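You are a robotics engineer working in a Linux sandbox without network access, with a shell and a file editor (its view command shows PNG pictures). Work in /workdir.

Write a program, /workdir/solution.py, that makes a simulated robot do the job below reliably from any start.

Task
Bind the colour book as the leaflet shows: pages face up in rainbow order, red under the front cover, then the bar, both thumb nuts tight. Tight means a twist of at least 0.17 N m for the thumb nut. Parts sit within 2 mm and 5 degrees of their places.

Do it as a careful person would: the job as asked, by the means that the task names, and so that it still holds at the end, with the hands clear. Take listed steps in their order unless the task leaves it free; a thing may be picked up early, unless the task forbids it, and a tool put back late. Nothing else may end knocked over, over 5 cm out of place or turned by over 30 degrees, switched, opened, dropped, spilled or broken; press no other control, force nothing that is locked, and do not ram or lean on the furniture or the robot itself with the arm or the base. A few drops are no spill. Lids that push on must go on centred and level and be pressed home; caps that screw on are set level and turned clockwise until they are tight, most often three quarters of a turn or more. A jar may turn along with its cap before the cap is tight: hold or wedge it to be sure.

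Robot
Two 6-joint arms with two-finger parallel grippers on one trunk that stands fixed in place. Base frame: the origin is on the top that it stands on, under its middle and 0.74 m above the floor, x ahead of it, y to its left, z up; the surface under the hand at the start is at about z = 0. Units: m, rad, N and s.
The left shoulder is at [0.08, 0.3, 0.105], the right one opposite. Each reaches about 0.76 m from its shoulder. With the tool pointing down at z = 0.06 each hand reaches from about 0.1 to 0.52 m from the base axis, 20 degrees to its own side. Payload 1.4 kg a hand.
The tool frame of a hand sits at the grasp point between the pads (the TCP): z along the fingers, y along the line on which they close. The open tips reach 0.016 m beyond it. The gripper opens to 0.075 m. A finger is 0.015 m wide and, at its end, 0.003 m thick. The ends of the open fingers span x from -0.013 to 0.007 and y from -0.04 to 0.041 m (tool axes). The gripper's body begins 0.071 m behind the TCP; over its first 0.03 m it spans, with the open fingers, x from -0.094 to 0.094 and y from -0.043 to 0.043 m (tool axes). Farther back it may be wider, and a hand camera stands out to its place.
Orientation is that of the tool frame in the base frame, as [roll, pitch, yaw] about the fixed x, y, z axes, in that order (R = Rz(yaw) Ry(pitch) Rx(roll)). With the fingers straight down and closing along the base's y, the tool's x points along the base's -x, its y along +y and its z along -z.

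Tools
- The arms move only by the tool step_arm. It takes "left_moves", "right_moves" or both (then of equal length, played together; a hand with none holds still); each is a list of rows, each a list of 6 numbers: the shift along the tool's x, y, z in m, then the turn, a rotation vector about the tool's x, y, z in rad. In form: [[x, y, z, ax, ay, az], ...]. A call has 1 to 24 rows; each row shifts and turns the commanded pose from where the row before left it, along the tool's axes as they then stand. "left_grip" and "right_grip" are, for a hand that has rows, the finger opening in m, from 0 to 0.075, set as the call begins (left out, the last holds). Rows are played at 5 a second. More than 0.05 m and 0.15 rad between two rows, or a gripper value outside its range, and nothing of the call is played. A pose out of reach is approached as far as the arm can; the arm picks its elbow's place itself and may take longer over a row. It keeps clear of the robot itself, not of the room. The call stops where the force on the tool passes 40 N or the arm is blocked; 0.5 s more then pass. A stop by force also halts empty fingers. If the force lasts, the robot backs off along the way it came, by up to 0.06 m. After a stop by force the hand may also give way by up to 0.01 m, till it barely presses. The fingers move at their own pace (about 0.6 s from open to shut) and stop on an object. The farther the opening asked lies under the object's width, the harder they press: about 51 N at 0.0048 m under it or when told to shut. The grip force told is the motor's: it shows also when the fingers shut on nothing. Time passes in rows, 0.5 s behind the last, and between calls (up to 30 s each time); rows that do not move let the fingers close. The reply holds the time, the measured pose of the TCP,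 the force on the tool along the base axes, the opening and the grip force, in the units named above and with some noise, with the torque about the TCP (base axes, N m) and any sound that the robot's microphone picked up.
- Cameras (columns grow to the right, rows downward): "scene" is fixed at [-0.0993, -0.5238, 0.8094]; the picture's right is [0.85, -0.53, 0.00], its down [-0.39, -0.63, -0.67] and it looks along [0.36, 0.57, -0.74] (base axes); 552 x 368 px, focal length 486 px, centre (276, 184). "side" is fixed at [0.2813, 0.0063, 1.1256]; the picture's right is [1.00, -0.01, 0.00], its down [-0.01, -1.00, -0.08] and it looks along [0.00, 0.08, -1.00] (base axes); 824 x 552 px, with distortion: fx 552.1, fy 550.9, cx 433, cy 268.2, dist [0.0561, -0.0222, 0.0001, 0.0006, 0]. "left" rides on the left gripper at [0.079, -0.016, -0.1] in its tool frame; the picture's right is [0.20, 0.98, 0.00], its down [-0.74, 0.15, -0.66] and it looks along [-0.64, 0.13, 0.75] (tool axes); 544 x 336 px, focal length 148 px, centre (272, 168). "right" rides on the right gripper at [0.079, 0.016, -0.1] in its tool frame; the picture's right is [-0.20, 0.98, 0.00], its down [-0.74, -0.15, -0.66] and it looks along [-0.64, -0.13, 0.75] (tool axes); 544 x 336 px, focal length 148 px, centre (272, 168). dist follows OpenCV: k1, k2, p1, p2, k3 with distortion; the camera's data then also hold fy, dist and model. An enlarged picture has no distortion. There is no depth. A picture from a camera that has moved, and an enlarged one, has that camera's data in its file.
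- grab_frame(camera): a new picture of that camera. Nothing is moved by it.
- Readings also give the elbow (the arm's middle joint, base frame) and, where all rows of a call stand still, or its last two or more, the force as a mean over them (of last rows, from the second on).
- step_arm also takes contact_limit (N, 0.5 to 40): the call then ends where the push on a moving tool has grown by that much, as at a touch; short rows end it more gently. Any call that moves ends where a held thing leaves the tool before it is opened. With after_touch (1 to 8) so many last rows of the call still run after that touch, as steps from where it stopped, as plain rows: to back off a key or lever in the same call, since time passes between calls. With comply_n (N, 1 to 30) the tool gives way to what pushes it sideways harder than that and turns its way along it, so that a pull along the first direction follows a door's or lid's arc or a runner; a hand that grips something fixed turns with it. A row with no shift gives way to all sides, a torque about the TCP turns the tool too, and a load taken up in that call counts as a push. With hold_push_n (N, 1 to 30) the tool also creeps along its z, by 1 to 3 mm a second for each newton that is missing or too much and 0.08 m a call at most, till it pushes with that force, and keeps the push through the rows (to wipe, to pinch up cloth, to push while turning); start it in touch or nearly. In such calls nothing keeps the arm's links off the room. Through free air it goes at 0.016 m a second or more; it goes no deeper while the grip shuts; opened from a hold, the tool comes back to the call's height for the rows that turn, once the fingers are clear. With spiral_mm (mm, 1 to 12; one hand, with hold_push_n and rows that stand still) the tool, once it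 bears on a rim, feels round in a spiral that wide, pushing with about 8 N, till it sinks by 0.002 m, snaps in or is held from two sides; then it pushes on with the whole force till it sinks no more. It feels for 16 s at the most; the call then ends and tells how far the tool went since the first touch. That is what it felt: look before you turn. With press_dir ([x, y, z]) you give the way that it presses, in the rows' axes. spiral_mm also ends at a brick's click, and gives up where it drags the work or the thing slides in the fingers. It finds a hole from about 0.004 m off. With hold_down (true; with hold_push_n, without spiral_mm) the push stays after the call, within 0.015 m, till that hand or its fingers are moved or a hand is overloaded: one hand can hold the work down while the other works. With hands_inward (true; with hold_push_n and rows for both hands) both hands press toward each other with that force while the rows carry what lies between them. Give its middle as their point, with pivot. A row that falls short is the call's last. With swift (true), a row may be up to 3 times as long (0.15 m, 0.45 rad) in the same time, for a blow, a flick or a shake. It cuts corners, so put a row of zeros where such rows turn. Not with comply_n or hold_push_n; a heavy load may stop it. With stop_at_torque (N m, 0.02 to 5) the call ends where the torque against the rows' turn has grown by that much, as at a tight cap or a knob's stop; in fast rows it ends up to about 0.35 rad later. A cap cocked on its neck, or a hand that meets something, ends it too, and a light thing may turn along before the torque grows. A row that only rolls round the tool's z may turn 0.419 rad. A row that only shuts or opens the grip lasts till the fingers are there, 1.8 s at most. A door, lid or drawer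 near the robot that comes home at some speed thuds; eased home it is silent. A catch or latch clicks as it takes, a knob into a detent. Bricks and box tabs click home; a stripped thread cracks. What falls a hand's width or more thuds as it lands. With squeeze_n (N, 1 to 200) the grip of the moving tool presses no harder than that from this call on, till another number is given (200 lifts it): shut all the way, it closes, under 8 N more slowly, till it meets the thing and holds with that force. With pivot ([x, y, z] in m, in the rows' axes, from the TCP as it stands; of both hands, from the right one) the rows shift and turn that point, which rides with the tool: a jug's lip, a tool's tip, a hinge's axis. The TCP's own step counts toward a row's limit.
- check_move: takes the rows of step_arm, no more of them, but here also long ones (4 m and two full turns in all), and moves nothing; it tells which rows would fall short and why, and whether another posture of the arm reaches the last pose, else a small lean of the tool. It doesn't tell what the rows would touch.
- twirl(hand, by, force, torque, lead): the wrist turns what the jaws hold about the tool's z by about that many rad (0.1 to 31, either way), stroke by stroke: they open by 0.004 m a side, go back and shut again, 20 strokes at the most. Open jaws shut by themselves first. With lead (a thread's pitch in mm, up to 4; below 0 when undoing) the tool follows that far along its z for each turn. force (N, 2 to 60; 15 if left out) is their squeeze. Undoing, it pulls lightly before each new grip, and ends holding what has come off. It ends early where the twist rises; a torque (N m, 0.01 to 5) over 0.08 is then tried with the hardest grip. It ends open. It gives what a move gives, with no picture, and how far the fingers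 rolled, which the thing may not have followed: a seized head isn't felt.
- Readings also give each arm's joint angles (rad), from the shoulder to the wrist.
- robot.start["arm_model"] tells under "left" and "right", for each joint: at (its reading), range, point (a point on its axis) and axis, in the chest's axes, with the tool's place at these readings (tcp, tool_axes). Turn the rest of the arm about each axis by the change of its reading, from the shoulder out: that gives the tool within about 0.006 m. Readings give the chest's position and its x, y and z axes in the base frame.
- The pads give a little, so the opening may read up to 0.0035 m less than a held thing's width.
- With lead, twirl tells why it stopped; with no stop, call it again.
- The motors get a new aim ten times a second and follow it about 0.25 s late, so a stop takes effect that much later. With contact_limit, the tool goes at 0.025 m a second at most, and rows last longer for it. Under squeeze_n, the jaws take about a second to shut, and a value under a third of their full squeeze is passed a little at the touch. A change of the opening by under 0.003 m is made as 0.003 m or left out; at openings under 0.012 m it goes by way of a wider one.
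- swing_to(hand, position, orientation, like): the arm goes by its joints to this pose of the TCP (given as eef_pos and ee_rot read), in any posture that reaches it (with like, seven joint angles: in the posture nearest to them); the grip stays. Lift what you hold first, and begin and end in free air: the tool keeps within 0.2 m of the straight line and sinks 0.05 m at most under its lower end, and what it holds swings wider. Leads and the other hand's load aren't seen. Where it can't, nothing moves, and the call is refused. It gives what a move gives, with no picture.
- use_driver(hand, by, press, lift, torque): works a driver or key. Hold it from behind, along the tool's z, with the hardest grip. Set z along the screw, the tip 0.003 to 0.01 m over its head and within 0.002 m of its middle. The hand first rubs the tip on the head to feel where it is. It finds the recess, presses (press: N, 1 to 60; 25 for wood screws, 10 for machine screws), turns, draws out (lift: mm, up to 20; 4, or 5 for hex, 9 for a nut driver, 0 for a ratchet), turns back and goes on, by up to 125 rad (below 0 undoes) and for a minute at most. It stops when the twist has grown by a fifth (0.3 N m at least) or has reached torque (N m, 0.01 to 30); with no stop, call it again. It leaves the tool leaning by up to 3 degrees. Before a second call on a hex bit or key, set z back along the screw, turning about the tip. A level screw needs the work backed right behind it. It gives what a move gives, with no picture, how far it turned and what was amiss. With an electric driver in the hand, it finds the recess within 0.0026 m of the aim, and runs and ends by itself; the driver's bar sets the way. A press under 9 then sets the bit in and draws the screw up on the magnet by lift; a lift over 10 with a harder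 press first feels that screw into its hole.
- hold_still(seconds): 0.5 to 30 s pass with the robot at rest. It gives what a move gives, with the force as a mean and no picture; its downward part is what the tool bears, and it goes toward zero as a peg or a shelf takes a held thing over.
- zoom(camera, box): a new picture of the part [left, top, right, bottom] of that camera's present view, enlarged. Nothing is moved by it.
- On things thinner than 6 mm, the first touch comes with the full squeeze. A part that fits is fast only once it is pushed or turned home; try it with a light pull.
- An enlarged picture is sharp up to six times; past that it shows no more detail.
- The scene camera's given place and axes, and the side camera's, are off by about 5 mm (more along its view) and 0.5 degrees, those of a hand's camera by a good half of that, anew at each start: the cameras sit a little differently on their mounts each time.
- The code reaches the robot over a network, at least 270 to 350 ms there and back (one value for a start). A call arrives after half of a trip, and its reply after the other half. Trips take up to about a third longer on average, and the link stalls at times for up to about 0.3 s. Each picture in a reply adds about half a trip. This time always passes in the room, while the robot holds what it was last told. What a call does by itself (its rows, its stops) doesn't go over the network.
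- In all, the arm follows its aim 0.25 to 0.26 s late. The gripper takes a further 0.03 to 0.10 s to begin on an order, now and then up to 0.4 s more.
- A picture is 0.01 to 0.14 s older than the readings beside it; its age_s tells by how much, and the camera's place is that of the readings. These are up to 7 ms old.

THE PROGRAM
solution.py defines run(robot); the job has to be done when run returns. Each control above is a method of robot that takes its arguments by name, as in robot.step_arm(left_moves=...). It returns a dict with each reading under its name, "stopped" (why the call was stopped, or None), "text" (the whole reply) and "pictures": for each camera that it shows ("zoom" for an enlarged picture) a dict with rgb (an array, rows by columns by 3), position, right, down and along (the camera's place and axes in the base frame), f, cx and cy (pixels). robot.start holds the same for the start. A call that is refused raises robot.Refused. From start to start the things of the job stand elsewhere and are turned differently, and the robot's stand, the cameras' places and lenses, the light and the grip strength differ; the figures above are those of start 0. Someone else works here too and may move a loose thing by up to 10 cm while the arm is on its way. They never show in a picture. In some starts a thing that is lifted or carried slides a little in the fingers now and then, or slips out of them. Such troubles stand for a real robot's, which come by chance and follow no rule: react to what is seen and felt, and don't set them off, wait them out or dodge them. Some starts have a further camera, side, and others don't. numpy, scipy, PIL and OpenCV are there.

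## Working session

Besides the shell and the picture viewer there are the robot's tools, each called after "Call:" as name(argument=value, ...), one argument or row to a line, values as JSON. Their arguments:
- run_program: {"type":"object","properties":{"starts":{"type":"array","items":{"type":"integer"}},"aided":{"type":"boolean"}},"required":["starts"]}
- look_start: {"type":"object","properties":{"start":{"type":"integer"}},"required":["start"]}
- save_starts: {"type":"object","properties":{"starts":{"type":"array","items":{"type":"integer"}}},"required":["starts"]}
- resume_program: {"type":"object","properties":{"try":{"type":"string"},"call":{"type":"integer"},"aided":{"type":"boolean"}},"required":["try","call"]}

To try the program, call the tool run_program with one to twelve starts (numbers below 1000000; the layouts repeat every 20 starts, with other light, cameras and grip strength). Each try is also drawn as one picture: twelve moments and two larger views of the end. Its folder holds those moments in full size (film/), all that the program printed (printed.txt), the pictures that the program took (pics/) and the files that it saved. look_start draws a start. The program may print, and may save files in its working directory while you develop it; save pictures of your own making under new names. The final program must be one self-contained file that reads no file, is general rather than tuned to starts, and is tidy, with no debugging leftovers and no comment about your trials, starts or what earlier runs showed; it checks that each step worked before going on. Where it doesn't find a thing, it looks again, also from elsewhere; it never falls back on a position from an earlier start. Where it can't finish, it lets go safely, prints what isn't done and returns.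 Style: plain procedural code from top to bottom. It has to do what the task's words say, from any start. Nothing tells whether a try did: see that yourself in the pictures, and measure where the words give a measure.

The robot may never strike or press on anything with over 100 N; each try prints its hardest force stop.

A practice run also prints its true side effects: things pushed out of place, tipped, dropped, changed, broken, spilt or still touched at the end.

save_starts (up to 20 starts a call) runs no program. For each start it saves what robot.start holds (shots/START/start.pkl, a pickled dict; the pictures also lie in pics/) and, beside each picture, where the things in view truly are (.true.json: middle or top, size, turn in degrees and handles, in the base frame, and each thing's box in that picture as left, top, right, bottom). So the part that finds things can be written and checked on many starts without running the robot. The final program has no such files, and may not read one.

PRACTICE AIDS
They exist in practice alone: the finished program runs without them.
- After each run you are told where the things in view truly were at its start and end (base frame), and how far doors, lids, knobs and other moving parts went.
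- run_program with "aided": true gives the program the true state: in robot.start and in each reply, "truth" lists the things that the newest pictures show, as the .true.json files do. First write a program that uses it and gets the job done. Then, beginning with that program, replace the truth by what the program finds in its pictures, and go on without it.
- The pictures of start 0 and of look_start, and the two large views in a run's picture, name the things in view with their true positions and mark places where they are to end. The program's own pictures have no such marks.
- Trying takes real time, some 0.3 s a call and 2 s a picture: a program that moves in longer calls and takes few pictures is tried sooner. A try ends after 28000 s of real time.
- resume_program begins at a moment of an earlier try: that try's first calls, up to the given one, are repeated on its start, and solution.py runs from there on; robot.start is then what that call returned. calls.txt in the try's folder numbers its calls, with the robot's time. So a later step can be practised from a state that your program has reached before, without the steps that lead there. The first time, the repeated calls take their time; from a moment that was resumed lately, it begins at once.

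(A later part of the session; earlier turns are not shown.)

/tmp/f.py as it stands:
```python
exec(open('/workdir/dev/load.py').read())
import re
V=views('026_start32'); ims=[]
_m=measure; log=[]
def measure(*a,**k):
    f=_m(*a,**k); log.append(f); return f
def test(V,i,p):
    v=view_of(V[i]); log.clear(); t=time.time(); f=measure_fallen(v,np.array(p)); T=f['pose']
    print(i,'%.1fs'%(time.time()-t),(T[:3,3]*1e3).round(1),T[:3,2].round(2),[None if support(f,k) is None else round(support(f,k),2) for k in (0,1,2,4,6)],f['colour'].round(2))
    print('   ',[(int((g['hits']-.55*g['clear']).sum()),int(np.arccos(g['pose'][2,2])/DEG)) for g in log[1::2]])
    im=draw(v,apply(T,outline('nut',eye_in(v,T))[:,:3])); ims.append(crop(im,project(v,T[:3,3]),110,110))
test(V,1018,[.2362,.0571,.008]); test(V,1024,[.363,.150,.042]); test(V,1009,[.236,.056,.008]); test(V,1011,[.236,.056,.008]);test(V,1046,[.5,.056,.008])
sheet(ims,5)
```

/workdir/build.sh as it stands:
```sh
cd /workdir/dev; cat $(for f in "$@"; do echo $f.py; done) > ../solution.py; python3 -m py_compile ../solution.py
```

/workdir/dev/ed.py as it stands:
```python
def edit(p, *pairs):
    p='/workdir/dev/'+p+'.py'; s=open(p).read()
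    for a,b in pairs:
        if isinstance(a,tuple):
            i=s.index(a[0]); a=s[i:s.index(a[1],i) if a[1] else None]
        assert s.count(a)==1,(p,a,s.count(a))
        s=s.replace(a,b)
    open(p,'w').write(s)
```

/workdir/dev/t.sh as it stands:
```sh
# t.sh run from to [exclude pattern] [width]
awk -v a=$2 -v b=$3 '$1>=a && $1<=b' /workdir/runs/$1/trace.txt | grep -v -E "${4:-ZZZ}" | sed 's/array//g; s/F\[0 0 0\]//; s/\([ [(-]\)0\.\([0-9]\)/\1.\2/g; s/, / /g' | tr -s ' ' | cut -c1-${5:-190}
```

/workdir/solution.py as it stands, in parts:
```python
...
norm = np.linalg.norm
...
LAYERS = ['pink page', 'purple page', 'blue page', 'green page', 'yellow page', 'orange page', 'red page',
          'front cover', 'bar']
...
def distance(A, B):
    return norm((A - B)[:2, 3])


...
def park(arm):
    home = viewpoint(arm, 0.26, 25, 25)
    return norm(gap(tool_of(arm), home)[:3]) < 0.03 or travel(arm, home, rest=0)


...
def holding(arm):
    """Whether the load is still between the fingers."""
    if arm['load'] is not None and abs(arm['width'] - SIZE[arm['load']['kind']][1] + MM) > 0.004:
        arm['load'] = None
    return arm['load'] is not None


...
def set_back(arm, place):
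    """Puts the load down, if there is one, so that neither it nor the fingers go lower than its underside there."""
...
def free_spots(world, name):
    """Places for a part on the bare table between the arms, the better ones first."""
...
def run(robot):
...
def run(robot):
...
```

```bash
cd /workdir; grep -n -E "name_marks" runs/028_start12/trace.txt | cut -c1-300; sh dev/t.sh 028_start12 75 231 "calibrate|scan|measure v.* (page|bar|front)|set_aim|move " 170 | grep -A70 -m1 tip_nut
```

```text
329: 102   132    name_marks  = None book(348.7 101.4 5.0 y-86.1 t0.0) bar(264.6 319.3 14.0 y-88.4 t0.0) first nut(255.1 -138.4 18.0 y10.9 t0.0) second nut(266.5 -63.4 18.0 y2.1 t0.0) orange page(383.7 -216.2 17.0 y2.1 t0.0) pink page(391.2 330.9 17.0 y1.6 t0.0) purple page(386.6 -300.6 17.0 y2.1 t0
 102 132 > tip_nut [L R] first nut
 104 143 travel L (247.4 -138.4 60.1 y-.0 t140.0) = True [-1.1 -1.1 1.9 -5.9 -1.5 -1.7]
 105 143 measure v105 nut (255.1 -138.4 8.9 y-169.1 t180.0) [ 6. 6. 7. 50. 50. 60.] = fit[nut (274.1 -146.7 10.3 y-166.0 t179.0) s[.94 .98] h0.47 hs0.09 c(35 .28 .83)] 
 108 150 lower_shoulder L .0048 = True tool (266.7 -146.8 25.7 y-.1 t140.0) F[-.9 6.3 2. ]
 113 164 travel L (202.3 60.0 23.7 y180.0 t140.0) = True [-.9 -.9 -.9 1.5 8.6 .5]
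 116 169 < tip_nut = True 
 116 169 > find [L R] first nut
 117 172 travel L (200.8 35.2 120.0 y125.0 t174.3) = True [-.9 -.4 -.1 1.4 -1.5 -5.2]
 119 172 measure_fallen v119 [294.1 -78.1 12. ] = fit[nut (289.7 -72.6 17.8 y-21.2 t0.4) s[.92 .99] h0.56 hs1.00 c(44 .77 .67)] 
 119 172 < find = True 
 119 172 TOPPLED (289.7 -72.6 17.8 y-21.2 t0.0) []
 119 172 > tip_nut [L R] first nut
 120 181 travel L (282.0 -72.6 60.0 y-.0 t140.0) = True [ .3 .5 -.7 1.7 .4 -2.2]
 121 181 measure v121 nut (289.7 -72.6 8.7 y158.8 t180.0) [ 6. 6. 7. 50. 50. 60.] = fit[nut (287.1 -73.0 9.6 y158.9 t176.5) s[.98] h0.62 hs1.00 c(35 .38 .85)] 
 124 187 lower_shoulder L .0019 = True tool (280.8 -72.0 24.1 y-.1 t140.2) F[-.7 3.3 2.1]
 129 201 travel L (202.3 60.0 23.7 y180.0 t140.0) = True [ 1.6 3.1 -.2 9.6 -.4 10.4]
 132 206 < tip_nut = True 
 132 206 > find [L R] first nut
 133 210 travel L (200.8 35.2 120.0 y125.0 t174.3) = True [ .1 -.6 1.5 .2 .1 -1.4]
 135 210 measure_fallen v135 [195.2 63.8 12. ] = fit[nut (195.4 64.2 11.8 y-7.5 t0.7) s[.81 .96] h0.64 hs1.00 c(34 .31 .85)] 
 135 210 < find = True 
 135 210 TOPPLED (195.4 64.2 11.8 y-7.5 t0.0) []
 135 210 > fetch [L R] first nut L (363.4 150.5 60.0 y-86.1 t0.0)
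 135 210 > pick L first nut (.0 .0 7.7 y25.7 t180.0)
 136 217 travel L (195.4 64.2 54.5 y18.2 t180.0) = True [ .2 .4 -1.6 5. 3.3 3.5]
 137 217 measure_fallen v137 [195.4 64.2 7.2] = fit[nut (207.4 64.1 12.2 y90.0 t90.3) s[.82 .97] h-.18 hs0.99 c(43 .93 .43)] 
 137 217 < pick = False 
 137 217 > tip_nut [L R] first nut
 141 230 travel L (212.0 64.2 56.2 y-178.4 t180.0) = True [-.1 .1 1.4 -.2 -4. 1.1]
 142 230 measure v142 nut (207.4 64.1 12.2 y-90.0 t90.3) [ 6. 6. 7. 50. 50. 60.] = fit[nut (208.1 64.8 11.0 y-87.8 t89.9) s[.74 .99] h0.11 hs0.59 c(38 .99 .43)] 
 148 246 travel L (204.2 60.0 21.4 y-.0 t140.0) = True [ 1.1 .1 1.6 3. -12.6 -1.2]
 151 251 < tip_nut = True 
 151 251 > find [L R] first nut
 152 256 travel L (200.8 35.2 120.0 y125.0 t174.3) = True [ .3 -1. -1. -1. .4 .3]
 154 256 measure_fallen v154 [193.2 64.3 12. ] = fit[nut (223.9 61.7 10.8 y-88.7 t89.7) s[.82 .97] h-.03 hs0.97 c(42 .82 .66)] 
 154 256 < find = True 
 154 256 > tip_nut [L R] first nut
 155 262 travel L (219.4 61.7 54.8 y179.4 t180.0) = True [ .7 -.7 1.8 -4.7 -2.7 4.1]
 156 262 measure v156 nut (223.9 61.7 10.8 y-88.7 t89.7) [ 6. 6. 7. 50. 50. 60.] = fit[nut (224.0 62.3 11.2 y-90.2 t89.9) s[.82 .99] h0.09 hs0.90 c(40 .96 .50)] 
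 161 274 travel L (204.2 60.0 21.4 y180.0 t140.0) = True [ .1 1.9 -.1 8.5 -6.4 1.3]
 164 279 < tip_nut = True 
 164 279 > find [L R] first nut
 165 282 travel L (200.8 35.2 120.0 y125.0 t174.3) = True [-.8 .5 -1.5 .4 1.4 -2.5]
 167 282 measure_fallen v167 [191.1 63.9 12. ] = fit[nut (191.2 63.9 12.0 y-9.3 t0.7) s[.81 .87] h0.64 hs1.00 c(35 .36 .89)] 
 167 282 < find = True 
 167 282 > pick L first nut (.0 .0 7.7 y25.7 t180.0)
 168 290 travel L (191.2 63.9 54.7 y16.4 t180.0) = True [-.6 -.8 -.4 -.2 1.4 -2. ]
 169 290 measure_fallen v169 [191.2 63.9 7.4] = fit[nut (215.4 62.4 14.5 y30.3 t57.2) s[.94 .98] h0.45 hs0.99 c(43 .87 .62)] 
 169 290 < pick = False 
 169 290 > tip_nut [L R] first nut
 173 302 travel L (211.5 62.2 56.5 y-177.2 t180.0) = True [ .7 -.1 -.5 3.6 -.1 .8]
 174 302 measure v174 nut (215.4 62.4 14.5 y-15.2 t57.2) [ 6. 6. 7. 50. 50. 60.] = fit[nut (216.9 63.4 11.3 y-14.7 t60.4) s[.54 .59] h0.06 hs0.99 c(41 .51 .63)] 
 177 308 < tip_nut = True 
 177 308 > find [L R] first nut
 178 311 travel L (200.8 35.2 120.0 y125.0 t174.3) = True [ 1. 0. .5 -1.4 .3 4.4]
 180 311 measure_fallen v180 [191.2 63.5 12. ] = fit[nut (191.0 63.5 12.1 y-9.2 t0.7) s[.8 .87] h0.65 hs1.00 c(37 .57 .85)] 
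 180 311 < find = True 
 180 311 > pick L first nut (.0 .0 7.7 y25.7 t180.0)
 181 319 travel L (191.0 63.5 54.8 y16.5 t180.0) = True [-1.3 .8 -2. 4. 5.3 2.5]
 182 319 measure_fallen v182 [191. 63.5 7.5] = fit[nut (215.3 62.5 15.0 y-14.9 t57.1) s[.93 .98] h0.44 hs0.99 c(43 .87 .57)] 
 182 319 < pick = False 
 182 319 > tip_nut [L R] first nut
 186 331 travel L (211.5 62.3 57.0 y-177.2 t180.0) = True [-.3 .1 .5 -2.3 -2.8 -3.5]
 187 331 measure v187 nut (215.3 62.5 15.0 y-14.9 t57.1) [ 6. 6. 7. 50. 50. 60.] = fit[nut (217.2 63.7 11.2 y-20.0 t60.0) s[.54 .75] h0.12 hs0.99 c(40 .52 .65)] 
 190 336 < tip_nut = True 
 190 336 > find [L R] first nut
 191 340 travel L (200.8 35.2 120.0 y125.0 t174.3) = True [ .7 .1 .8 -3.6 -.2 2.3]
 193 340 measure_fallen v193 [190.8 63.5 12. ] = fit[nut (190.8 63.4 11.8 y-9.2 t0.7) s[.81 .88] h0.65 hs1.00 c(37 .55 .93)] 
 193 340 < find = True 
 193 340 > pick L first nut (.0 .0 7.7 y25.7 t180.0)
 194 347 travel L (190.8 63.4 54.5 y16.5 t180.0) = True [-1.1 1.4 -1.8 4.7 3.4 2.3]
```

```bash
cd /workdir; python3 - <<'E'
import sys; sys.path.insert(0,'dev')
from ed import edit
edit('seek',("norm(tip - fit['pose'][:3, 3]) > 0.02 for","norm(tip - fit['pose'][:3, 3]) > 0.035 for"),
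 ("distance(mark['pose'], other['pose']) > 0.022","distance(mark['pose'], other['pose']) > 0.03"))
edit('nut',(("def bind(","def run("),'''def clear_hands(arms, world):
    """Puts down whatever is still held, and takes both hands away."""
    for arm in arms:
        if holding(arm):
            for spot in free_spots(world, arm['load']['kind'])[:1]:
                set_back(arm, spot)
        park(arm)


def bind(arms, world):
    steps = [(add_layer, name, name + ' on the posts') for name in LAYERS if name not in world['stack']]
    steps += [(add_nut, post, side + ' nut tight') for post, side in enumerate(('left', 'right'))
              if not world['threads'].get(post, {}).get('tight')]
    try:
        while steps and steps[0][0](arms, world, steps[0][1]):
            steps.pop(0)
    except arms[0]['robot'].Refused as refusal:
        print('The robot refused a call:', refusal)
    clear_hands(arms, world)
    print('Not done: ' + ', '.join(step[2] for step in steps) if steps else 'The book is bound.')


'''))
E
sh build.sh const geo vis det arm seek hand nut trace; cp solution.py dev/sol_029.txt
```

```text
(no output)
```

Call:
run_program(
  starts=[34,35,36,37,38,39,42,44,45,47,50,51],
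)

```text
start 34: the program ran to its end; ended at 1899 s after 1111 calls; force stops 0; side effects: none; picture: runs/029_start34/film.png
truly, at the start (base frame, m): back cover middle [0.346, -0.002, 0.024], turned -88.0 degrees; pink page middle [0.363, 0.226, 0.016], turned -3.0 degrees; purple page middle [0.39, -0.411, 0.016], turned 0.0 degrees; blue page middle [0.39, -0.159, 0.016], turned 0.0 degrees; green page middle [0.371, 0.394, 0.016], turned -3.0 degrees; yellow page middle [0.36, 0.142, 0.016], turned -3.0 degrees; orange page middle [0.39, -0.327, 0.016], turned 0.0 degrees; red page middle [0.367, 0.31, 0.016], turned -3.0 degrees; front cover middle [0.39, -0.243, 0.016], turned 0.0 degrees; binding bar middle [0.223, 0.218, 0.01], turned 80.0 degrees; thumb nut middle [0.265, -0.175, 0.012], turned 180.0 degrees; thumb nut middle [0.265, -0.245, 0.012], turned 180.0 degrees; right page board middle [0.35, -0.285, 0.007], turned -90.0 degrees; left page board middle [0.325, 0.27, 0.007], turned -93.0 degrees; blue t-shirt middle [0.611, 0.389, 0.036], its own corners (two of the hem, then the upper outer ends) [[0.532, 0.385, 0.005], [0.604, 0.393, 0.005], [0.66, 0.291, 0.005], [0.556, 0.466, 0.005]], the middle of its top edge [0.695, 0.367, 0.009], 21% lying open; washing basket middle [0.608, 0.38, 0.03], turned -90.0 degrees
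truly, at the end (base frame, m): back cover middle [0.284, 0.01, 0.024], turned -105.0 degrees; pink page middle [0.283, 0.01, 0.006], turned -105.0 degrees; purple page middle [0.283, 0.011, 0.009], turned -105.0 degrees; blue page middle [0.284, 0.011, 0.012], turned -105.0 degrees; green page middle [0.283, 0.011, 0.015], turned -105.0 degrees; yellow page middle [0.283, 0.01, 0.018], turned -105.0 degrees; orange page middle [0.283, 0.011, 0.021], turned -105.0 degrees; red page middle [0.283, 0.011, 0.024], turned -105.0 degrees; front cover middle [0.283, 0.011, 0.028], turned -105.0 degrees; binding bar middle [0.301, 0.006, 0.034], turned 75.0 degrees; thumb nut middle [0.288, -0.041, 0.044], turned 138.0 degrees; thumb nut middle [0.313, 0.052, 0.044], turned -85.0 degrees; right page board middle [0.35, -0.285, 0.007], turned -90.0 degrees; left page board middle [0.325, 0.27, 0.007], turned -93.0 degrees; blue t-shirt middle [0.611, 0.389, 0.036], its own corners (two of the hem, then the upper outer ends) [[0.532, 0.385, 0.005], [0.604, 0.393, 0.005], [0.66, 0.291, 0.005], [0.556, 0.466, 0.005]], the middle of its top edge [0.695, 0.367, 0.009], 21% lying open; washing basket middle [0.608, 0.38, 0.03], turned -90.0 degrees
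The book is bound.

start 35: the program ran to its end; ended at 959 s after 707 calls; force stops 0; side effects: none; picture: runs/029_start35/film.png
truly, at the start (base frame, m): back cover middle [0.342, 0.103, 0.024], turned -95.0 degrees; pink page middle [0.39, 0.323, 0.016], turned 0.0 degrees; purple page middle [0.403, -0.316, 0.016], turned 0.0 degrees; blue page middle [0.402, -0.064, 0.016], turned 0.0 degrees; green page middle [0.39, 0.491, 0.016], turned 0.0 degrees; yellow page middle [0.39, 0.239, 0.016], turned 0.0 degrees; orange page middle [0.403, -0.232, 0.016], turned 0.0 degrees; red page middle [0.39, 0.407, 0.016], turned 0.0 degrees; front cover middle [0.402, -0.148, 0.016], turned 0.0 degrees; binding bar middle [0.246, 0.298, 0.01], turned -109.0 degrees; thumb nut middle [0.277, -0.08, 0.012], turned -180.0 degrees; thumb nut middle [0.277, -0.15, 0.012], turned -180.0 degrees; left page board middle [0.35, 0.365, 0.007], turned -90.0 degrees; right page board middle [0.362, -0.19, 0.007], turned -90.0 degrees; colour book leaflet middle [0.607, 0.099, 0.133], turned -88.0 degrees; washing basket middle [0.608, 0.48, 0.03], turned -90.0 degrees
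truly, at the end (base frame, m): back cover middle [0.335, 0.108, 0.024], turned -94.0 degrees; pink page middle [0.335, 0.108, 0.006], turned -94.0 degrees; purple page middle [0.335, 0.108, 0.009], turned -94.0 degrees; blue page middle [0.335, 0.108, 0.012], turned -94.0 degrees; green page middle [0.335, 0.108, 0.015], turned -94.0 degrees; yellow page middle [0.335, 0.109, 0.018], turned -95.0 degrees; orange page middle [0.335, 0.108, 0.021], turned -94.0 degrees; red page middle [0.199, 0.082, 0.002], turned 1.0 degrees; front cover middle [0.402, -0.148, 0.016], turned 0.0 degrees; binding bar middle [0.246, 0.298, 0.01], turned -109.0 degrees; thumb nut middle [0.277, -0.08, 0.012], turned -180.0 degrees; thumb nut middle [0.277, -0.15, 0.012], turned -180.0 degrees; left page board middle [0.35, 0.365, 0.007], turned -90.0 degrees; right page board middle [0.362, -0.19, 0.007], turned -90.0 degrees; blue t-shirt middle [0.611, 0.489, 0.036], its own corners (two of the hem, then the upper outer ends) [[0.532, 0.485, 0.005], [0.604, 0.493, 0.005], [0.66, 0.391, 0.005], [0.556, 0.566, 0.005]], the middle of its top edge [0.695, 0.467, 0.009], 21% lying open; washing basket middle [0.608, 0.48, 0.03], turned -90.0 degrees
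Not done: red page on the posts, front cover on the posts, bar on the posts, left nut tight, right nut tight

start 36: the program ran to its end; ended at 1873 s after 1058 calls; force stops 0; side effects: none; picture: runs/029_start36/film.png
truly, at the start (base frame, m): back cover middle [0.342, 0.086, 0.024], turned -89.0 degrees; pink page middle [0.382, 0.322, 0.016], turned -4.0 degrees; purple page middle [0.39, -0.311, 0.016], turned 0.0 degrees; blue page middle [0.39, -0.059, 0.016], turned 0.0 degrees; green page middle [0.394, 0.49, 0.016], turned -4.0 degrees; yellow page middle [0.375, 0.238, 0.016], turned -4.0 degrees; orange page middle [0.39, -0.227, 0.016], turned 0.0 degrees; red page middle [0.388, 0.406, 0.016], turned -4.0 degrees; front cover middle [0.39, -0.143, 0.016], turned 0.0 degrees; binding bar middle [0.256, 0.324, 0.01], turned -94.0 degrees; thumb nut middle [0.265, -0.075, 0.012], turned 180.0 degrees; thumb nut middle [0.265, -0.145, 0.012], turned 180.0 degrees; left page board middle [0.345, 0.367, 0.007], turned -94.0 degrees; right page board middle [0.35, -0.185, 0.007], turned -90.0 degrees; colour book leaflet middle [0.61, 0.081, 0.133], turned -88.0 degrees; washing basket middle [0.608, 0.48, 0.03], turned -90.0 degrees
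truly, at the end (base frame, m): back cover middle [0.314, 0.088, 0.024], turned -109.0 degrees; pink page middle [0.314, 0.088, 0.006], turned -109.0 degrees; purple page middle [0.314, 0.088, 0.009], turned -109.0 degrees; blue page middle [0.313, 0.088, 0.012], turned -109.0 degrees; green page middle [0.314, 0.088, 0.015], turned -109.0 degrees; yellow page middle [0.314, 0.088, 0.018], turned -109.0 degrees; orange page middle [0.314, 0.088, 0.021], turned -109.0 degrees; red page middle [0.314, 0.088, 0.024], turned -109.0 degrees; front cover middle [0.313, 0.088, 0.028], turned -109.0 degrees; binding bar middle [0.33, 0.083, 0.034], turned 71.0 degrees; thumb nut middle [0.315, 0.037, 0.044], turned -80.0 degrees; thumb nut middle [0.346, 0.127, 0.044], turned -57.0 degrees; left page board middle [0.345, 0.367, 0.007], turned -94.0 degrees; right page board middle [0.35, -0.185, 0.007], turned -90.0 degrees; blue t-shirt middle [0.611, 0.489, 0.036], its own corners (two of the hem, then the upper outer ends) [[0.532, 0.485, 0.005], [0.604, 0.493, 0.005], [0.66, 0.391, 0.005], [0.556, 0.566, 0.005]], the middle of its top edge [0.695, 0.467, 0.009], 21% lying open; washing basket middle [0.608, 0.48, 0.03], turned -90.0 degrees
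The book is bound.

start 37: the program ran to its end; ended at 1366 s after 847 calls; force stops 0; side effects: none; picture: runs/029_start37/film.png
truly, at the start (base frame, m): back cover middle [0.292, 0.024, 0.024], turned -86.0 degrees; pink page middle [0.311, 0.277, 0.016], turned 3.0 degrees; purple page middle [0.34, -0.361, 0.016], turned 0.0 degrees; blue page middle [0.34, -0.109, 0.016], turned 0.0 degrees; green page middle [0.302, 0.444, 0.016], turned 3.0 degrees; yellow page middle [0.315, 0.193, 0.016], turned 3.0 degrees; orange page middle [0.34, -0.277, 0.016], turned 0.0 degrees; red page middle [0.306, 0.36, 0.016], turned 3.0 degrees; front cover middle [0.34, -0.193, 0.016], turned 0.0 degrees; binding bar middle [0.179, 0.243, 0.01], turned 74.0 degrees; thumb nut middle [0.215, -0.125, 0.012], turned 180.0 degrees; thumb nut middle [0.215, -0.195, 0.012], turned 180.0 degrees; right page board middle [0.3, -0.235, 0.007], turned -90.0 degrees; left page board middle [0.269, 0.316, 0.007], turned -87.0 degrees; blue t-shirt middle [0.561, 0.439, 0.036], its own corners (two of the hem, then the upper outer ends) [[0.482, 0.435, 0.005], [0.554, 0.443, 0.005], [0.61, 0.341, 0.005], [0.506, 0.516, 0.005]], the middle of its top edge [0.645, 0.417, 0.009], 21% lying open; washing basket middle [0.558, 0.43, 0.03], turned -90.0 degrees
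truly, at the end (base frame, m): back cover middle [0.251, 0.026, 0.024], turned -89.0 degrees; pink page middle [0.251, 0.026, 0.006], turned -89.0 degrees; purple page middle [0.251, 0.026, 0.009], turned -89.0 degrees; blue page middle [0.251, 0.026, 0.012], turned -89.0 degrees; green page middle [0.251, 0.026, 0.015], turned -89.0 degrees; yellow page middle [0.25, 0.027, 0.018], turned -89.0 degrees; orange page middle [0.25, 0.026, 0.021], turned -89.0 degrees; red page middle [0.251, 0.026, 0.024], turned -89.0 degrees; front cover middle [0.251, 0.027, 0.028], turned -89.0 degrees; binding bar middle [0.268, 0.027, 0.034], turned 91.0 degrees; thumb nut middle [0.268, 0.074, 0.044], turned 141.0 degrees; thumb nut middle [0.215, -0.195, 0.012], turned 180.0 degrees; left page board middle [0.269, 0.316, 0.007], turned -87.0 degrees; right page board middle [0.3, -0.235, 0.007], turned -90.0 degrees; blue t-shirt middle [0.561, 0.439, 0.036], its own corners (two of the hem, then the upper outer ends) [[0.482, 0.435, 0.005], [0.554, 0.443, 0.005], [0.61, 0.341, 0.005], [0.506, 0.516, 0.005]], the middle of its top edge [0.645, 0.417, 0.009], 21% lying open; washing basket middle [0.558, 0.43, 0.03], turned -90.0 degrees
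Not done: right nut tight

start 38: the program ran to its end; ended at 1922 s after 1052 calls; force stops 0; side effects: none; picture: runs/029_start38/film.png
truly, at the start (base frame, m): back cover middle [0.336, 0.078, 0.024], turned -94.0 degrees; pink page middle [0.393, 0.326, 0.016], turned 1.0 degrees; purple page middle [0.39, -0.311, 0.016], turned 0.0 degrees; blue page middle [0.39, -0.059, 0.016], turned 0.0 degrees; green page middle [0.391, 0.494, 0.016], turned 1.0 degrees; yellow page middle [0.394, 0.242, 0.016], turned 1.0 degrees; orange page middle [0.39, -0.227, 0.016], turned 0.0 degrees; red page middle [0.392, 0.41, 0.016], turned 1.0 degrees; front cover middle [0.39, -0.143, 0.016], turned 0.0 degrees; binding bar middle [0.268, 0.317, 0.01], turned -89.0 degrees; thumb nut middle [0.249, -0.07, 0.012], turned 139.0 degrees; thumb nut middle [0.265, -0.145, 0.012], turned 180.0 degrees; left page board middle [0.353, 0.368, 0.007], turned -89.0 degrees; right page board middle [0.35, -0.185, 0.007], turned -90.0 degrees; washing basket middle [0.608, 0.48, 0.03], turned -90.0 degrees; blue t-shirt middle [0.611, 0.489, 0.036], its own corners (two of the hem, then the upper outer ends) [[0.532, 0.485, 0.005], [0.604, 0.493, 0.005], [0.66, 0.391, 0.005], [0.556, 0.566, 0.005]], the middle of its top edge [0.695, 0.467, 0.009], 21% lying open
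truly, at the end (base frame, m): back cover middle [0.288, 0.095, 0.024], turned -106.0 degrees; pink page middle [0.287, 0.095, 0.006], turned -106.0 degrees; purple page middle [0.288, 0.095, 0.009], turned -106.0 degrees; blue page middle [0.288, 0.095, 0.012], turned -106.0 degrees; green page middle [0.287, 0.095, 0.015], turned -106.0 degrees; yellow page middle [0.287, 0.096, 0.018], turned -106.0 degrees; orange page middle [0.287, 0.096, 0.021], turned -106.0 degrees; red page middle [0.287, 0.096, 0.024], turned -106.0 degrees; front cover middle [0.287, 0.096, 0.028], turned -106.0 degrees; binding bar middle [0.304, 0.091, 0.034], turned 74.0 degrees; thumb nut middle [0.291, 0.044, 0.044], turned 35.0 degrees; thumb nut middle [0.318, 0.136, 0.044], turned -56.0 degrees; left page board middle [0.352, 0.368, 0.007], turned -89.0 degrees; right page board middle [0.35, -0.185, 0.007], turned -90.0 degrees; blue t-shirt middle [0.611, 0.489, 0.036], its own corners (two of the hem, then the upper outer ends) [[0.532, 0.485, 0.005], [0.604, 0.493, 0.005], [0.66, 0.391, 0.005], [0.556, 0.566, 0.005]], the middle of its top edge [0.695, 0.467, 0.009], 21% lying open; washing basket middle [0.608, 0.48, 0.03], turned -90.0 degrees
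The book is bound.

start 39: the program ran to its end; ended at 1880 s after 1083 calls; force stops 0; side effects: none; picture: runs/029_start39/film.png
truly, at the start (base frame, m): back cover middle [0.344, -0.015, 0.024], turned -92.0 degrees; pink page middle [0.35, 0.221, 0.016], turned 2.0 degrees; purple page middle [0.39, -0.411, 0.016], turned 0.0 degrees; blue page middle [0.39, -0.159, 0.016], turned 0.0 degrees; green page middle [0.344, 0.389, 0.016], turned 2.0 degrees; yellow page middle [0.354, 0.137, 0.016], turned 2.0 degrees; orange page middle [0.39, -0.327, 0.016], turned 0.0 degrees; red page middle [0.347, 0.305, 0.016], turned 2.0 degrees; front cover middle [0.39, -0.243, 0.016], turned 0.0 degrees; binding bar middle [0.226, 0.208, 0.01], turned -88.0 degrees; thumb nut middle [0.265, -0.175, 0.012], turned 180.0 degrees; thumb nut middle [0.265, -0.245, 0.012], turned 180.0 degrees; right page board middle [0.35, -0.285, 0.007], turned -90.0 degrees; left page board middle [0.309, 0.261, 0.007], turned -88.0 degrees; blue t-shirt middle [0.611, 0.389, 0.036], its own corners (two of the hem, then the upper outer ends) [[0.532, 0.385, 0.005], [0.604, 0.393, 0.005], [0.66, 0.291, 0.005], [0.556, 0.466, 0.005]], the middle of its top edge [0.695, 0.367, 0.009], 21% lying open; washing basket middle [0.608, 0.38, 0.03], turned -90.0 degrees
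truly, at the end (base frame, m): back cover middle [0.327, 0.005, 0.024], turned -109.0 degrees; pink page middle [0.327, 0.005, 0.006], turned -109.0 degrees; purple page middle [0.327, 0.005, 0.009], turned -109.0 degrees; blue page middle [0.327, 0.005, 0.012], turned -109.0 degrees; green page middle [0.327, 0.005, 0.015], turned -109.0 degrees; yellow page middle [0.327, 0.005, 0.018], turned -109.0 degrees; orange page middle [0.328, 0.005, 0.021], turned -109.0 degrees; red page middle [0.327, 0.005, 0.024], turned -109.0 degrees; front cover middle [0.327, 0.005, 0.028], turned -109.0 degrees; binding bar middle [0.344, 0.0, 0.034], turned -109.0 degrees; thumb nut middle [0.329, -0.046, 0.044], turned 142.0 degrees; thumb nut middle [0.36, 0.044, 0.044], turned -83.0 degrees; right page board middle [0.35, -0.285, 0.007], turned -90.0 degrees; left page board middle [0.309, 0.261, 0.007], turned -88.0 degrees; blue t-shirt middle [0.611, 0.389, 0.036], its own corners (two of the hem, then the upper outer ends) [[0.532, 0.385, 0.005], [0.604, 0.393, 0.005], [0.66, 0.291, 0.005], [0.556, 0.466, 0.005]], the middle of its top edge [0.695, 0.367, 0.009], 21% lying open; washing basket middle [0.608, 0.38, 0.03], turned -90.0 degrees
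The book is bound.

start 42: the program ran to its end; ended at 1906 s after 1129 calls; force stops 0; side effects: none; picture: runs/029_start42/film.png
truly, at the start (base frame, m): back cover middle [0.338, -0.015, 0.024], turned -84.0 degrees; pink page middle [0.361, 0.226, 0.016], turned -2.0 degrees; purple page middle [0.39, -0.411, 0.016], turned 0.0 degrees; blue page middle [0.39, -0.159, 0.016], turned 0.0 degrees; green page middle [0.366, 0.394, 0.016], turned -2.0 degrees; yellow page middle [0.359, 0.142, 0.016], turned -2.0 degrees; orange page middle [0.39, -0.327, 0.016], turned 0.0 degrees; red page middle [0.364, 0.31, 0.016], turned -2.0 degrees; front cover middle [0.39, -0.243, 0.016], turned 0.0 degrees; binding bar middle [0.236, 0.222, 0.01], turned -92.0 degrees; thumb nut middle [0.265, -0.175, 0.012], turned 180.0 degrees; thumb nut middle [0.265, -0.245, 0.012], turned 180.0 degrees; right page board middle [0.35, -0.285, 0.007], turned -90.0 degrees; left page board middle [0.322, 0.269, 0.007], turned -92.0 degrees; blue t-shirt middle [0.611, 0.389, 0.036], its own corners (two of the hem, then the upper outer ends) [[0.532, 0.385, 0.005], [0.604, 0.393, 0.005], [0.66, 0.291, 0.005], [0.556, 0.466, 0.005]], the middle of its top edge [0.695, 0.367, 0.009], 21% lying open; washing basket middle [0.608, 0.38, 0.03], turned -90.0 degrees
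truly, at the end (base frame, m): back cover middle [0.307, -0.02, 0.024], turned -95.0 degrees; pink page middle [0.307, -0.02, 0.006], turned -95.0 degrees; purple page middle [0.307, -0.019, 0.009], turned -95.0 degrees; blue page middle [0.307, -0.019, 0.012], turned -95.0 degrees; green page middle [0.307, -0.02, 0.015], turned -95.0 degrees; yellow page middle [0.307, -0.019, 0.018], turned -96.0 degrees; orange page middle [0.307, -0.019, 0.021], turned -95.0 degrees; red page middle [0.307, -0.019, 0.024], turned -95.0 degrees; front cover middle [0.307, -0.019, 0.028], turned -95.0 degrees; binding bar middle [0.325, -0.021, 0.034], turned -95.0 degrees; thumb nut middle [0.329, 0.026, 0.044], turned -45.0 degrees; thumb nut middle [0.32, -0.069, 0.044], turned -156.0 degrees; right page board middle [0.35, -0.285, 0.007], turned -90.0 degrees; left page board middle [0.322, 0.269, 0.007], turned -92.0 degrees; blue t-shirt middle [0.611, 0.389, 0.036], its own corners (two of the hem, then the upper outer ends) [[0.532, 0.385, 0.005], [0.604, 0.393, 0.005], [0.66, 0.291, 0.005], [0.556, 0.466, 0.005]], the middle of its top edge [0.695, 0.367, 0.009], 21% lying open; washing basket middle [0.608, 0.38, 0.03], turned -90.0 degrees
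The book is bound.

start 44: the program ran to its end; ended at 1913 s after 1143 calls; force stops 0; side effects: none; picture: runs/029_start44/film.png
truly, at the start (base frame, m): back cover middle [0.342, -0.018, 0.024], turned -88.0 degrees; pink page middle [0.364, 0.228, 0.016], turned -2.0 degrees; purple page middle [0.39, -0.411, 0.016], turned 0.0 degrees; blue page middle [0.39, -0.159, 0.016], turned 0.0 degrees; green page middle [0.369, 0.396, 0.016], turned -2.0 degrees; yellow page middle [0.362, 0.144, 0.016], turned -2.0 degrees; orange page middle [0.39, -0.327, 0.016], turned 0.0 degrees; red page middle [0.366, 0.312, 0.016], turned -2.0 degrees; front cover middle [0.39, -0.243, 0.016], turned 0.0 degrees; binding bar middle [0.239, 0.223, 0.01], turned -92.0 degrees; thumb nut middle [0.265, -0.175, 0.012], turned 180.0 degrees; thumb nut middle [0.265, -0.245, 0.012], turned 180.0 degrees; right page board middle [0.35, -0.285, 0.007], turned -90.0 degrees; left page board middle [0.325, 0.271, 0.007], turned -92.0 degrees; blue t-shirt middle [0.611, 0.389, 0.036], its own corners (two of the hem, then the upper outer ends) [[0.532, 0.385, 0.005], [0.604, 0.393, 0.005], [0.66, 0.291, 0.005], [0.556, 0.466, 0.005]], the middle of its top edge [0.695, 0.367, 0.009], 21% lying open; washing basket middle [0.608, 0.38, 0.03], turned -90.0 degrees
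truly, at the end (base frame, m): back cover middle [0.302, -0.017, 0.024], turned -109.0 degrees; pink page middle [0.302, -0.018, 0.006], turned -109.0 degrees; purple page middle [0.302, -0.017, 0.009], turned -109.0 degrees; blue page middle [0.302, -0.017, 0.012], turned -109.0 degrees; green page middle [0.302, -0.018, 0.015], turned -109.0 degrees; yellow page middle [0.302, -0.017, 0.018], turned -109.0 degrees; orange page middle [0.302, -0.017, 0.021], turned -109.0 degrees; red page middle [0.302, -0.017, 0.024], turned -109.0 degrees; front cover middle [0.302, -0.017, 0.028], turned -109.0 degrees; binding bar middle [0.319, -0.022, 0.034], turned -109.0 degrees; thumb nut middle [0.304, -0.068, 0.044], turned 157.0 degrees; thumb nut middle [0.334, 0.022, 0.044], turned 87.0 degrees; right page board middle [0.35, -0.285, 0.007], turned -90.0 degrees; left page board middle [0.325, 0.271, 0.007], turned -92.0 degrees; blue t-shirt middle [0.611, 0.389, 0.036], its own corners (two of the hem, then the upper outer ends) [[0.532, 0.385, 0.005], [0.604, 0.393, 0.005], [0.66, 0.291, 0.005], [0.556, 0.466, 0.005]], the middle of its top edge [0.695, 0.367, 0.009], 21% lying open; washing basket middle [0.608, 0.38, 0.03], turned -90.0 degrees
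The book is bound.

start 45: the program ran to its end; ended at 1963 s after 1064 calls; force stops 0; side effects: none; picture: runs/029_start45/film.png
truly, at the start (base frame, m): back cover middle [0.347, -0.005, 0.024], turned -90.0 degrees; pink page middle [0.364, 0.222, 0.016], turned -1.0 degrees; purple page middle [0.39, -0.411, 0.016], turned 0.0 degrees; blue page middle [0.39, -0.159, 0.016], turned 0.0 degrees; green page middle [0.366, 0.39, 0.016], turned -1.0 degrees; yellow page middle [0.362, 0.138, 0.016], turned -1.0 degrees; orange page middle [0.39, -0.327, 0.016], turned 0.0 degrees; red page middle [0.365, 0.306, 0.016], turned -1.0 degrees; front cover middle [0.39, -0.243, 0.016], turned 0.0 degrees; binding bar middle [0.239, 0.216, 0.01], turned -91.0 degrees; thumb nut middle [0.265, -0.175, 0.012], turned 180.0 degrees; thumb nut middle [0.249, -0.254, 0.012], turned -29.0 degrees; right page board middle [0.35, -0.285, 0.007], turned -90.0 degrees; left page board middle [0.324, 0.265, 0.007], turned -91.0 degrees; blue t-shirt middle [0.611, 0.389, 0.036], its own corners (two of the hem, then the upper outer ends) [[0.532, 0.385, 0.005], [0.604, 0.393, 0.005], [0.66, 0.291, 0.005], [0.556, 0.466, 0.005]], the middle of its top edge [0.695, 0.367, 0.009], 21% lying open; washing basket middle [0.608, 0.38, 0.03], turned -90.0 degrees
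truly, at the end (base frame, m): back cover middle [0.305, 0.024, 0.024], turned -117.0 degrees; pink page middle [0.305, 0.024, 0.006], turned -117.0 degrees; purple page middle [0.305, 0.024, 0.009], turned -117.0 degrees; blue page middle [0.305, 0.024, 0.012], turned -117.0 degrees; green page middle [0.305, 0.024, 0.015], turned -117.0 degrees; yellow page middle [0.305, 0.024, 0.018], turned -117.0 degrees; orange page middle [0.305, 0.024, 0.021], turned -117.0 degrees; red page middle [0.305, 0.024, 0.024], turned -117.0 degrees; front cover middle [0.305, 0.024, 0.028], turned -117.0 degrees; binding bar middle [0.321, 0.016, 0.034], turned -117.0 degrees; thumb nut middle [0.343, 0.059, 0.044], turned -65.0 degrees; thumb nut middle [0.299, -0.027, 0.044], turned -159.0 degrees; right page board middle [0.35, -0.285, 0.007], turned -90.0 degrees; left page board middle [0.325, 0.268, 0.007], turned -91.0 degrees; blue t-shirt middle [0.611, 0.389, 0.036], its own corners (two of the hem, then the upper outer ends) [[0.532, 0.385, 0.005], [0.604, 0.393, 0.005], [0.66, 0.291, 0.005], [0.556, 0.466, 0.005]], the middle of its top edge [0.695, 0.367, 0.009], 21% lying open; washing basket middle [0.608, 0.38, 0.03], turned -90.0 degrees
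The book is bound.

start 47: the program ran to its end; ended at 1870 s after 1085 calls; force stops 0; side effects: none; picture: runs/029_start47/film.png
truly, at the start (base frame, m): back cover middle [0.335, 0.079, 0.024], turned -85.0 degrees; pink page middle [0.39, 0.323, 0.016], turned 0.0 degrees; purple page middle [0.394, -0.316, 0.016], turned 0.0 degrees; blue page middle [0.393, -0.064, 0.016], turned 0.0 degrees; green page middle [0.39, 0.491, 0.016], turned 0.0 degrees; yellow page middle [0.39, 0.239, 0.016], turned 0.0 degrees; orange page middle [0.393, -0.232, 0.016], turned 0.0 degrees; red page middle [0.39, 0.407, 0.016], turned 0.0 degrees; front cover middle [0.393, -0.148, 0.016], turned 0.0 degrees; binding bar middle [0.265, 0.315, 0.01], turned -90.0 degrees; thumb nut middle [0.268, -0.08, 0.012], turned -180.0 degrees; thumb nut middle [0.279, -0.153, 0.012], turned -70.0 degrees; left page board middle [0.35, 0.365, 0.007], turned -90.0 degrees; right page board middle [0.353, -0.19, 0.007], turned -90.0 degrees; washing basket middle [0.608, 0.48, 0.03], turned -90.0 degrees; blue t-shirt middle [0.611, 0.489, 0.036], its own corners (two of the hem, then the upper outer ends) [[0.532, 0.485, 0.005], [0.604, 0.493, 0.005], [0.66, 0.391, 0.005], [0.556, 0.566, 0.005]], the middle of its top edge [0.695, 0.467, 0.009], 21% lying open
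truly, at the end (base frame, m): back cover middle [0.285, 0.093, 0.024], turned -105.0 degrees; pink page middle [0.285, 0.092, 0.006], turned -105.0 degrees; purple page middle [0.285, 0.092, 0.009], turned -105.0 degrees; blue page middle [0.285, 0.093, 0.012], turned -105.0 degrees; green page middle [0.285, 0.093, 0.015], turned -105.0 degrees; yellow page middle [0.285, 0.093, 0.018], turned -105.0 degrees; orange page middle [0.285, 0.093, 0.021], turned -105.0 degrees; red page middle [0.285, 0.093, 0.024], turned -105.0 degrees; front cover middle [0.285, 0.093, 0.028], turned -105.0 degrees; binding bar middle [0.302, 0.089, 0.034], turned 75.0 degrees; thumb nut middle [0.29, 0.042, 0.044], turned -64.0 degrees; thumb nut middle [0.315, 0.135, 0.044], turned 94.0 degrees; left page board middle [0.35, 0.365, 0.007], turned -90.0 degrees; right page board middle [0.353, -0.19, 0.007], turned -90.0 degrees; blue t-shirt middle [0.611, 0.489, 0.036], its own corners (two of the hem, then the upper outer ends) [[0.532, 0.485, 0.005], [0.604, 0.493, 0.005], [0.66, 0.391, 0.005], [0.556, 0.566, 0.005]], the middle of its top edge [0.695, 0.467, 0.009], 21% lying open; washing basket middle [0.608, 0.48, 0.03], turned -90.0 degrees
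The book is bound.

start 50: the program ran to its end; ended at 1950 s after 1168 calls; force stops 0; side effects: none; picture: runs/029_start50/film.png
truly, at the start (base frame, m): back cover middle [0.335, 0.079, 0.024], turned -89.0 degrees; pink page middle [0.372, 0.323, 0.016], turned 7.0 degrees; purple page middle [0.39, -0.311, 0.016], turned 0.0 degrees; blue page middle [0.39, -0.059, 0.016], turned 0.0 degrees; green page middle [0.351, 0.49, 0.016], turned 7.0 degrees; yellow page middle [0.382, 0.24, 0.016], turned 7.0 degrees; orange page middle [0.39, -0.227, 0.016], turned 0.0 degrees; red page middle [0.361, 0.407, 0.016], turned 7.0 degrees; front cover middle [0.39, -0.143, 0.016], turned 0.0 degrees; binding bar middle [0.248, 0.3, 0.01], turned -83.0 degrees; thumb nut middle [0.265, -0.075, 0.012], turned 180.0 degrees; thumb nut middle [0.265, -0.145, 0.012], turned 180.0 degrees; left page board middle [0.327, 0.36, 0.007], turned -83.0 degrees; right page board middle [0.35, -0.185, 0.007], turned -90.0 degrees; washing basket middle [0.608, 0.48, 0.03], turned -90.0 degrees; blue t-shirt middle [0.611, 0.489, 0.036], its own corners (two of the hem, then the upper outer ends) [[0.532, 0.485, 0.005], [0.604, 0.493, 0.005], [0.66, 0.391, 0.005], [0.556, 0.566, 0.005]], the middle of its top edge [0.695, 0.467, 0.009], 21% lying open
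truly, at the end (base frame, m): back cover middle [0.302, 0.081, 0.024], turned -101.0 degrees; pink page middle [0.303, 0.082, 0.006], turned -101.0 degrees; purple page middle [0.302, 0.081, 0.009], turned -101.0 degrees; blue page middle [0.302, 0.081, 0.012], turned -101.0 degrees; green page middle [0.302, 0.082, 0.015], turned -101.0 degrees; yellow page middle [0.302, 0.081, 0.018], turned -101.0 degrees; orange page middle [0.302, 0.081, 0.021], turned -101.0 degrees; red page middle [0.302, 0.082, 0.024], turned -101.0 degrees; front cover middle [0.302, 0.082, 0.028], turned -101.0 degrees; binding bar middle [0.32, 0.079, 0.034], turned -101.0 degrees; thumb nut middle [0.329, 0.125, 0.044], turned -19.0 degrees; thumb nut middle [0.311, 0.031, 0.044], turned -37.0 degrees; left page board middle [0.327, 0.36, 0.007], turned -83.0 degrees; right page board middle [0.35, -0.185, 0.007], turned -90.0 degrees; blue t-shirt middle [0.611, 0.489, 0.036], its own corners (two of the hem, then the upper outer ends) [[0.532, 0.485, 0.005], [0.604, 0.493, 0.005], [0.66, 0.391, 0.005], [0.556, 0.566, 0.005]], the middle of its top edge [0.695, 0.467, 0.009], 21% lying open; washing basket middle [0.608, 0.48, 0.03], turned -90.0 degrees
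The book is bound.

start 51: the program ran to its end; ended at 1784 s after 948 calls; force stops 0; side effects: none; picture: runs/029_start51/film.png
truly, at the start (base frame, m): back cover middle [0.294, 0.207, 0.024], turned -91.0 degrees; pink page middle [0.339, 0.426, 0.016], turned 1.0 degrees; purple page middle [0.34, -0.211, 0.016], turned 0.0 degrees; blue page middle [0.34, 0.041, 0.016], turned 0.0 degrees; green page middle [0.336, 0.594, 0.016], turned 1.0 degrees; yellow page middle [0.34, 0.342, 0.016], turned 1.0 degrees; orange page middle [0.34, -0.127, 0.016], turned 0.0 degrees; red page middle [0.338, 0.51, 0.016], turned 1.0 degrees; front cover middle [0.34, -0.043, 0.016], turned 0.0 degrees; binding bar middle [0.214, 0.416, 0.01], turned -89.0 degrees; thumb nut middle [0.215, 0.025, 0.012], turned 180.0 degrees; thumb nut middle [0.232, -0.055, 0.012], turned 94.0 degrees; colour book leaflet middle [0.57, 0.199, 0.133], turned -91.0 degrees; left page board middle [0.298, 0.467, 0.007], turned -89.0 degrees; right page board middle [0.3, -0.085, 0.007], turned -90.0 degrees; washing basket middle [0.558, 0.58, 0.03], turned -90.0 degrees
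truly, at the end (base frame, m): back cover middle [0.289, 0.208, 0.024], turned -115.0 degrees; pink page middle [0.289, 0.208, 0.006], turned -115.0 degrees; purple page middle [0.289, 0.209, 0.009], turned -115.0 degrees; blue page middle [0.289, 0.208, 0.012], turned -115.0 degrees; green page middle [0.289, 0.208, 0.015], turned -115.0 degrees; yellow page middle [0.289, 0.208, 0.018], turned -115.0 degrees; orange page middle [0.289, 0.208, 0.021], turned -115.0 degrees; red page middle [0.289, 0.208, 0.024], turned -115.0 degrees; front cover middle [0.289, 0.209, 0.028], turned -115.0 degrees; binding bar middle [0.305, 0.201, 0.034], turned 65.0 degrees; thumb nut middle [0.325, 0.244, 0.044], turned 127.0 degrees; thumb nut middle [0.285, 0.157, 0.044], turned 6.0 degrees; left page board middle [0.298, 0.467, 0.007], turned -89.0 degrees; washing basket middle [0.56, 0.579, 0.03], turned -89.0 degrees; blue t-shirt middle [0.563, 0.588, 0.036], its own corners (two of the hem, then the upper outer ends) [[0.484, 0.583, 0.005], [0.556, 0.592, 0.005], [0.613, 0.491, 0.005], [0.507, 0.664, 0.005]], the middle of its top edge [0.647, 0.566, 0.009], 20% lying open; colour book leaflet middle [0.57, 0.199, 0.133], turned -91.0 degrees
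The book is bound.
```

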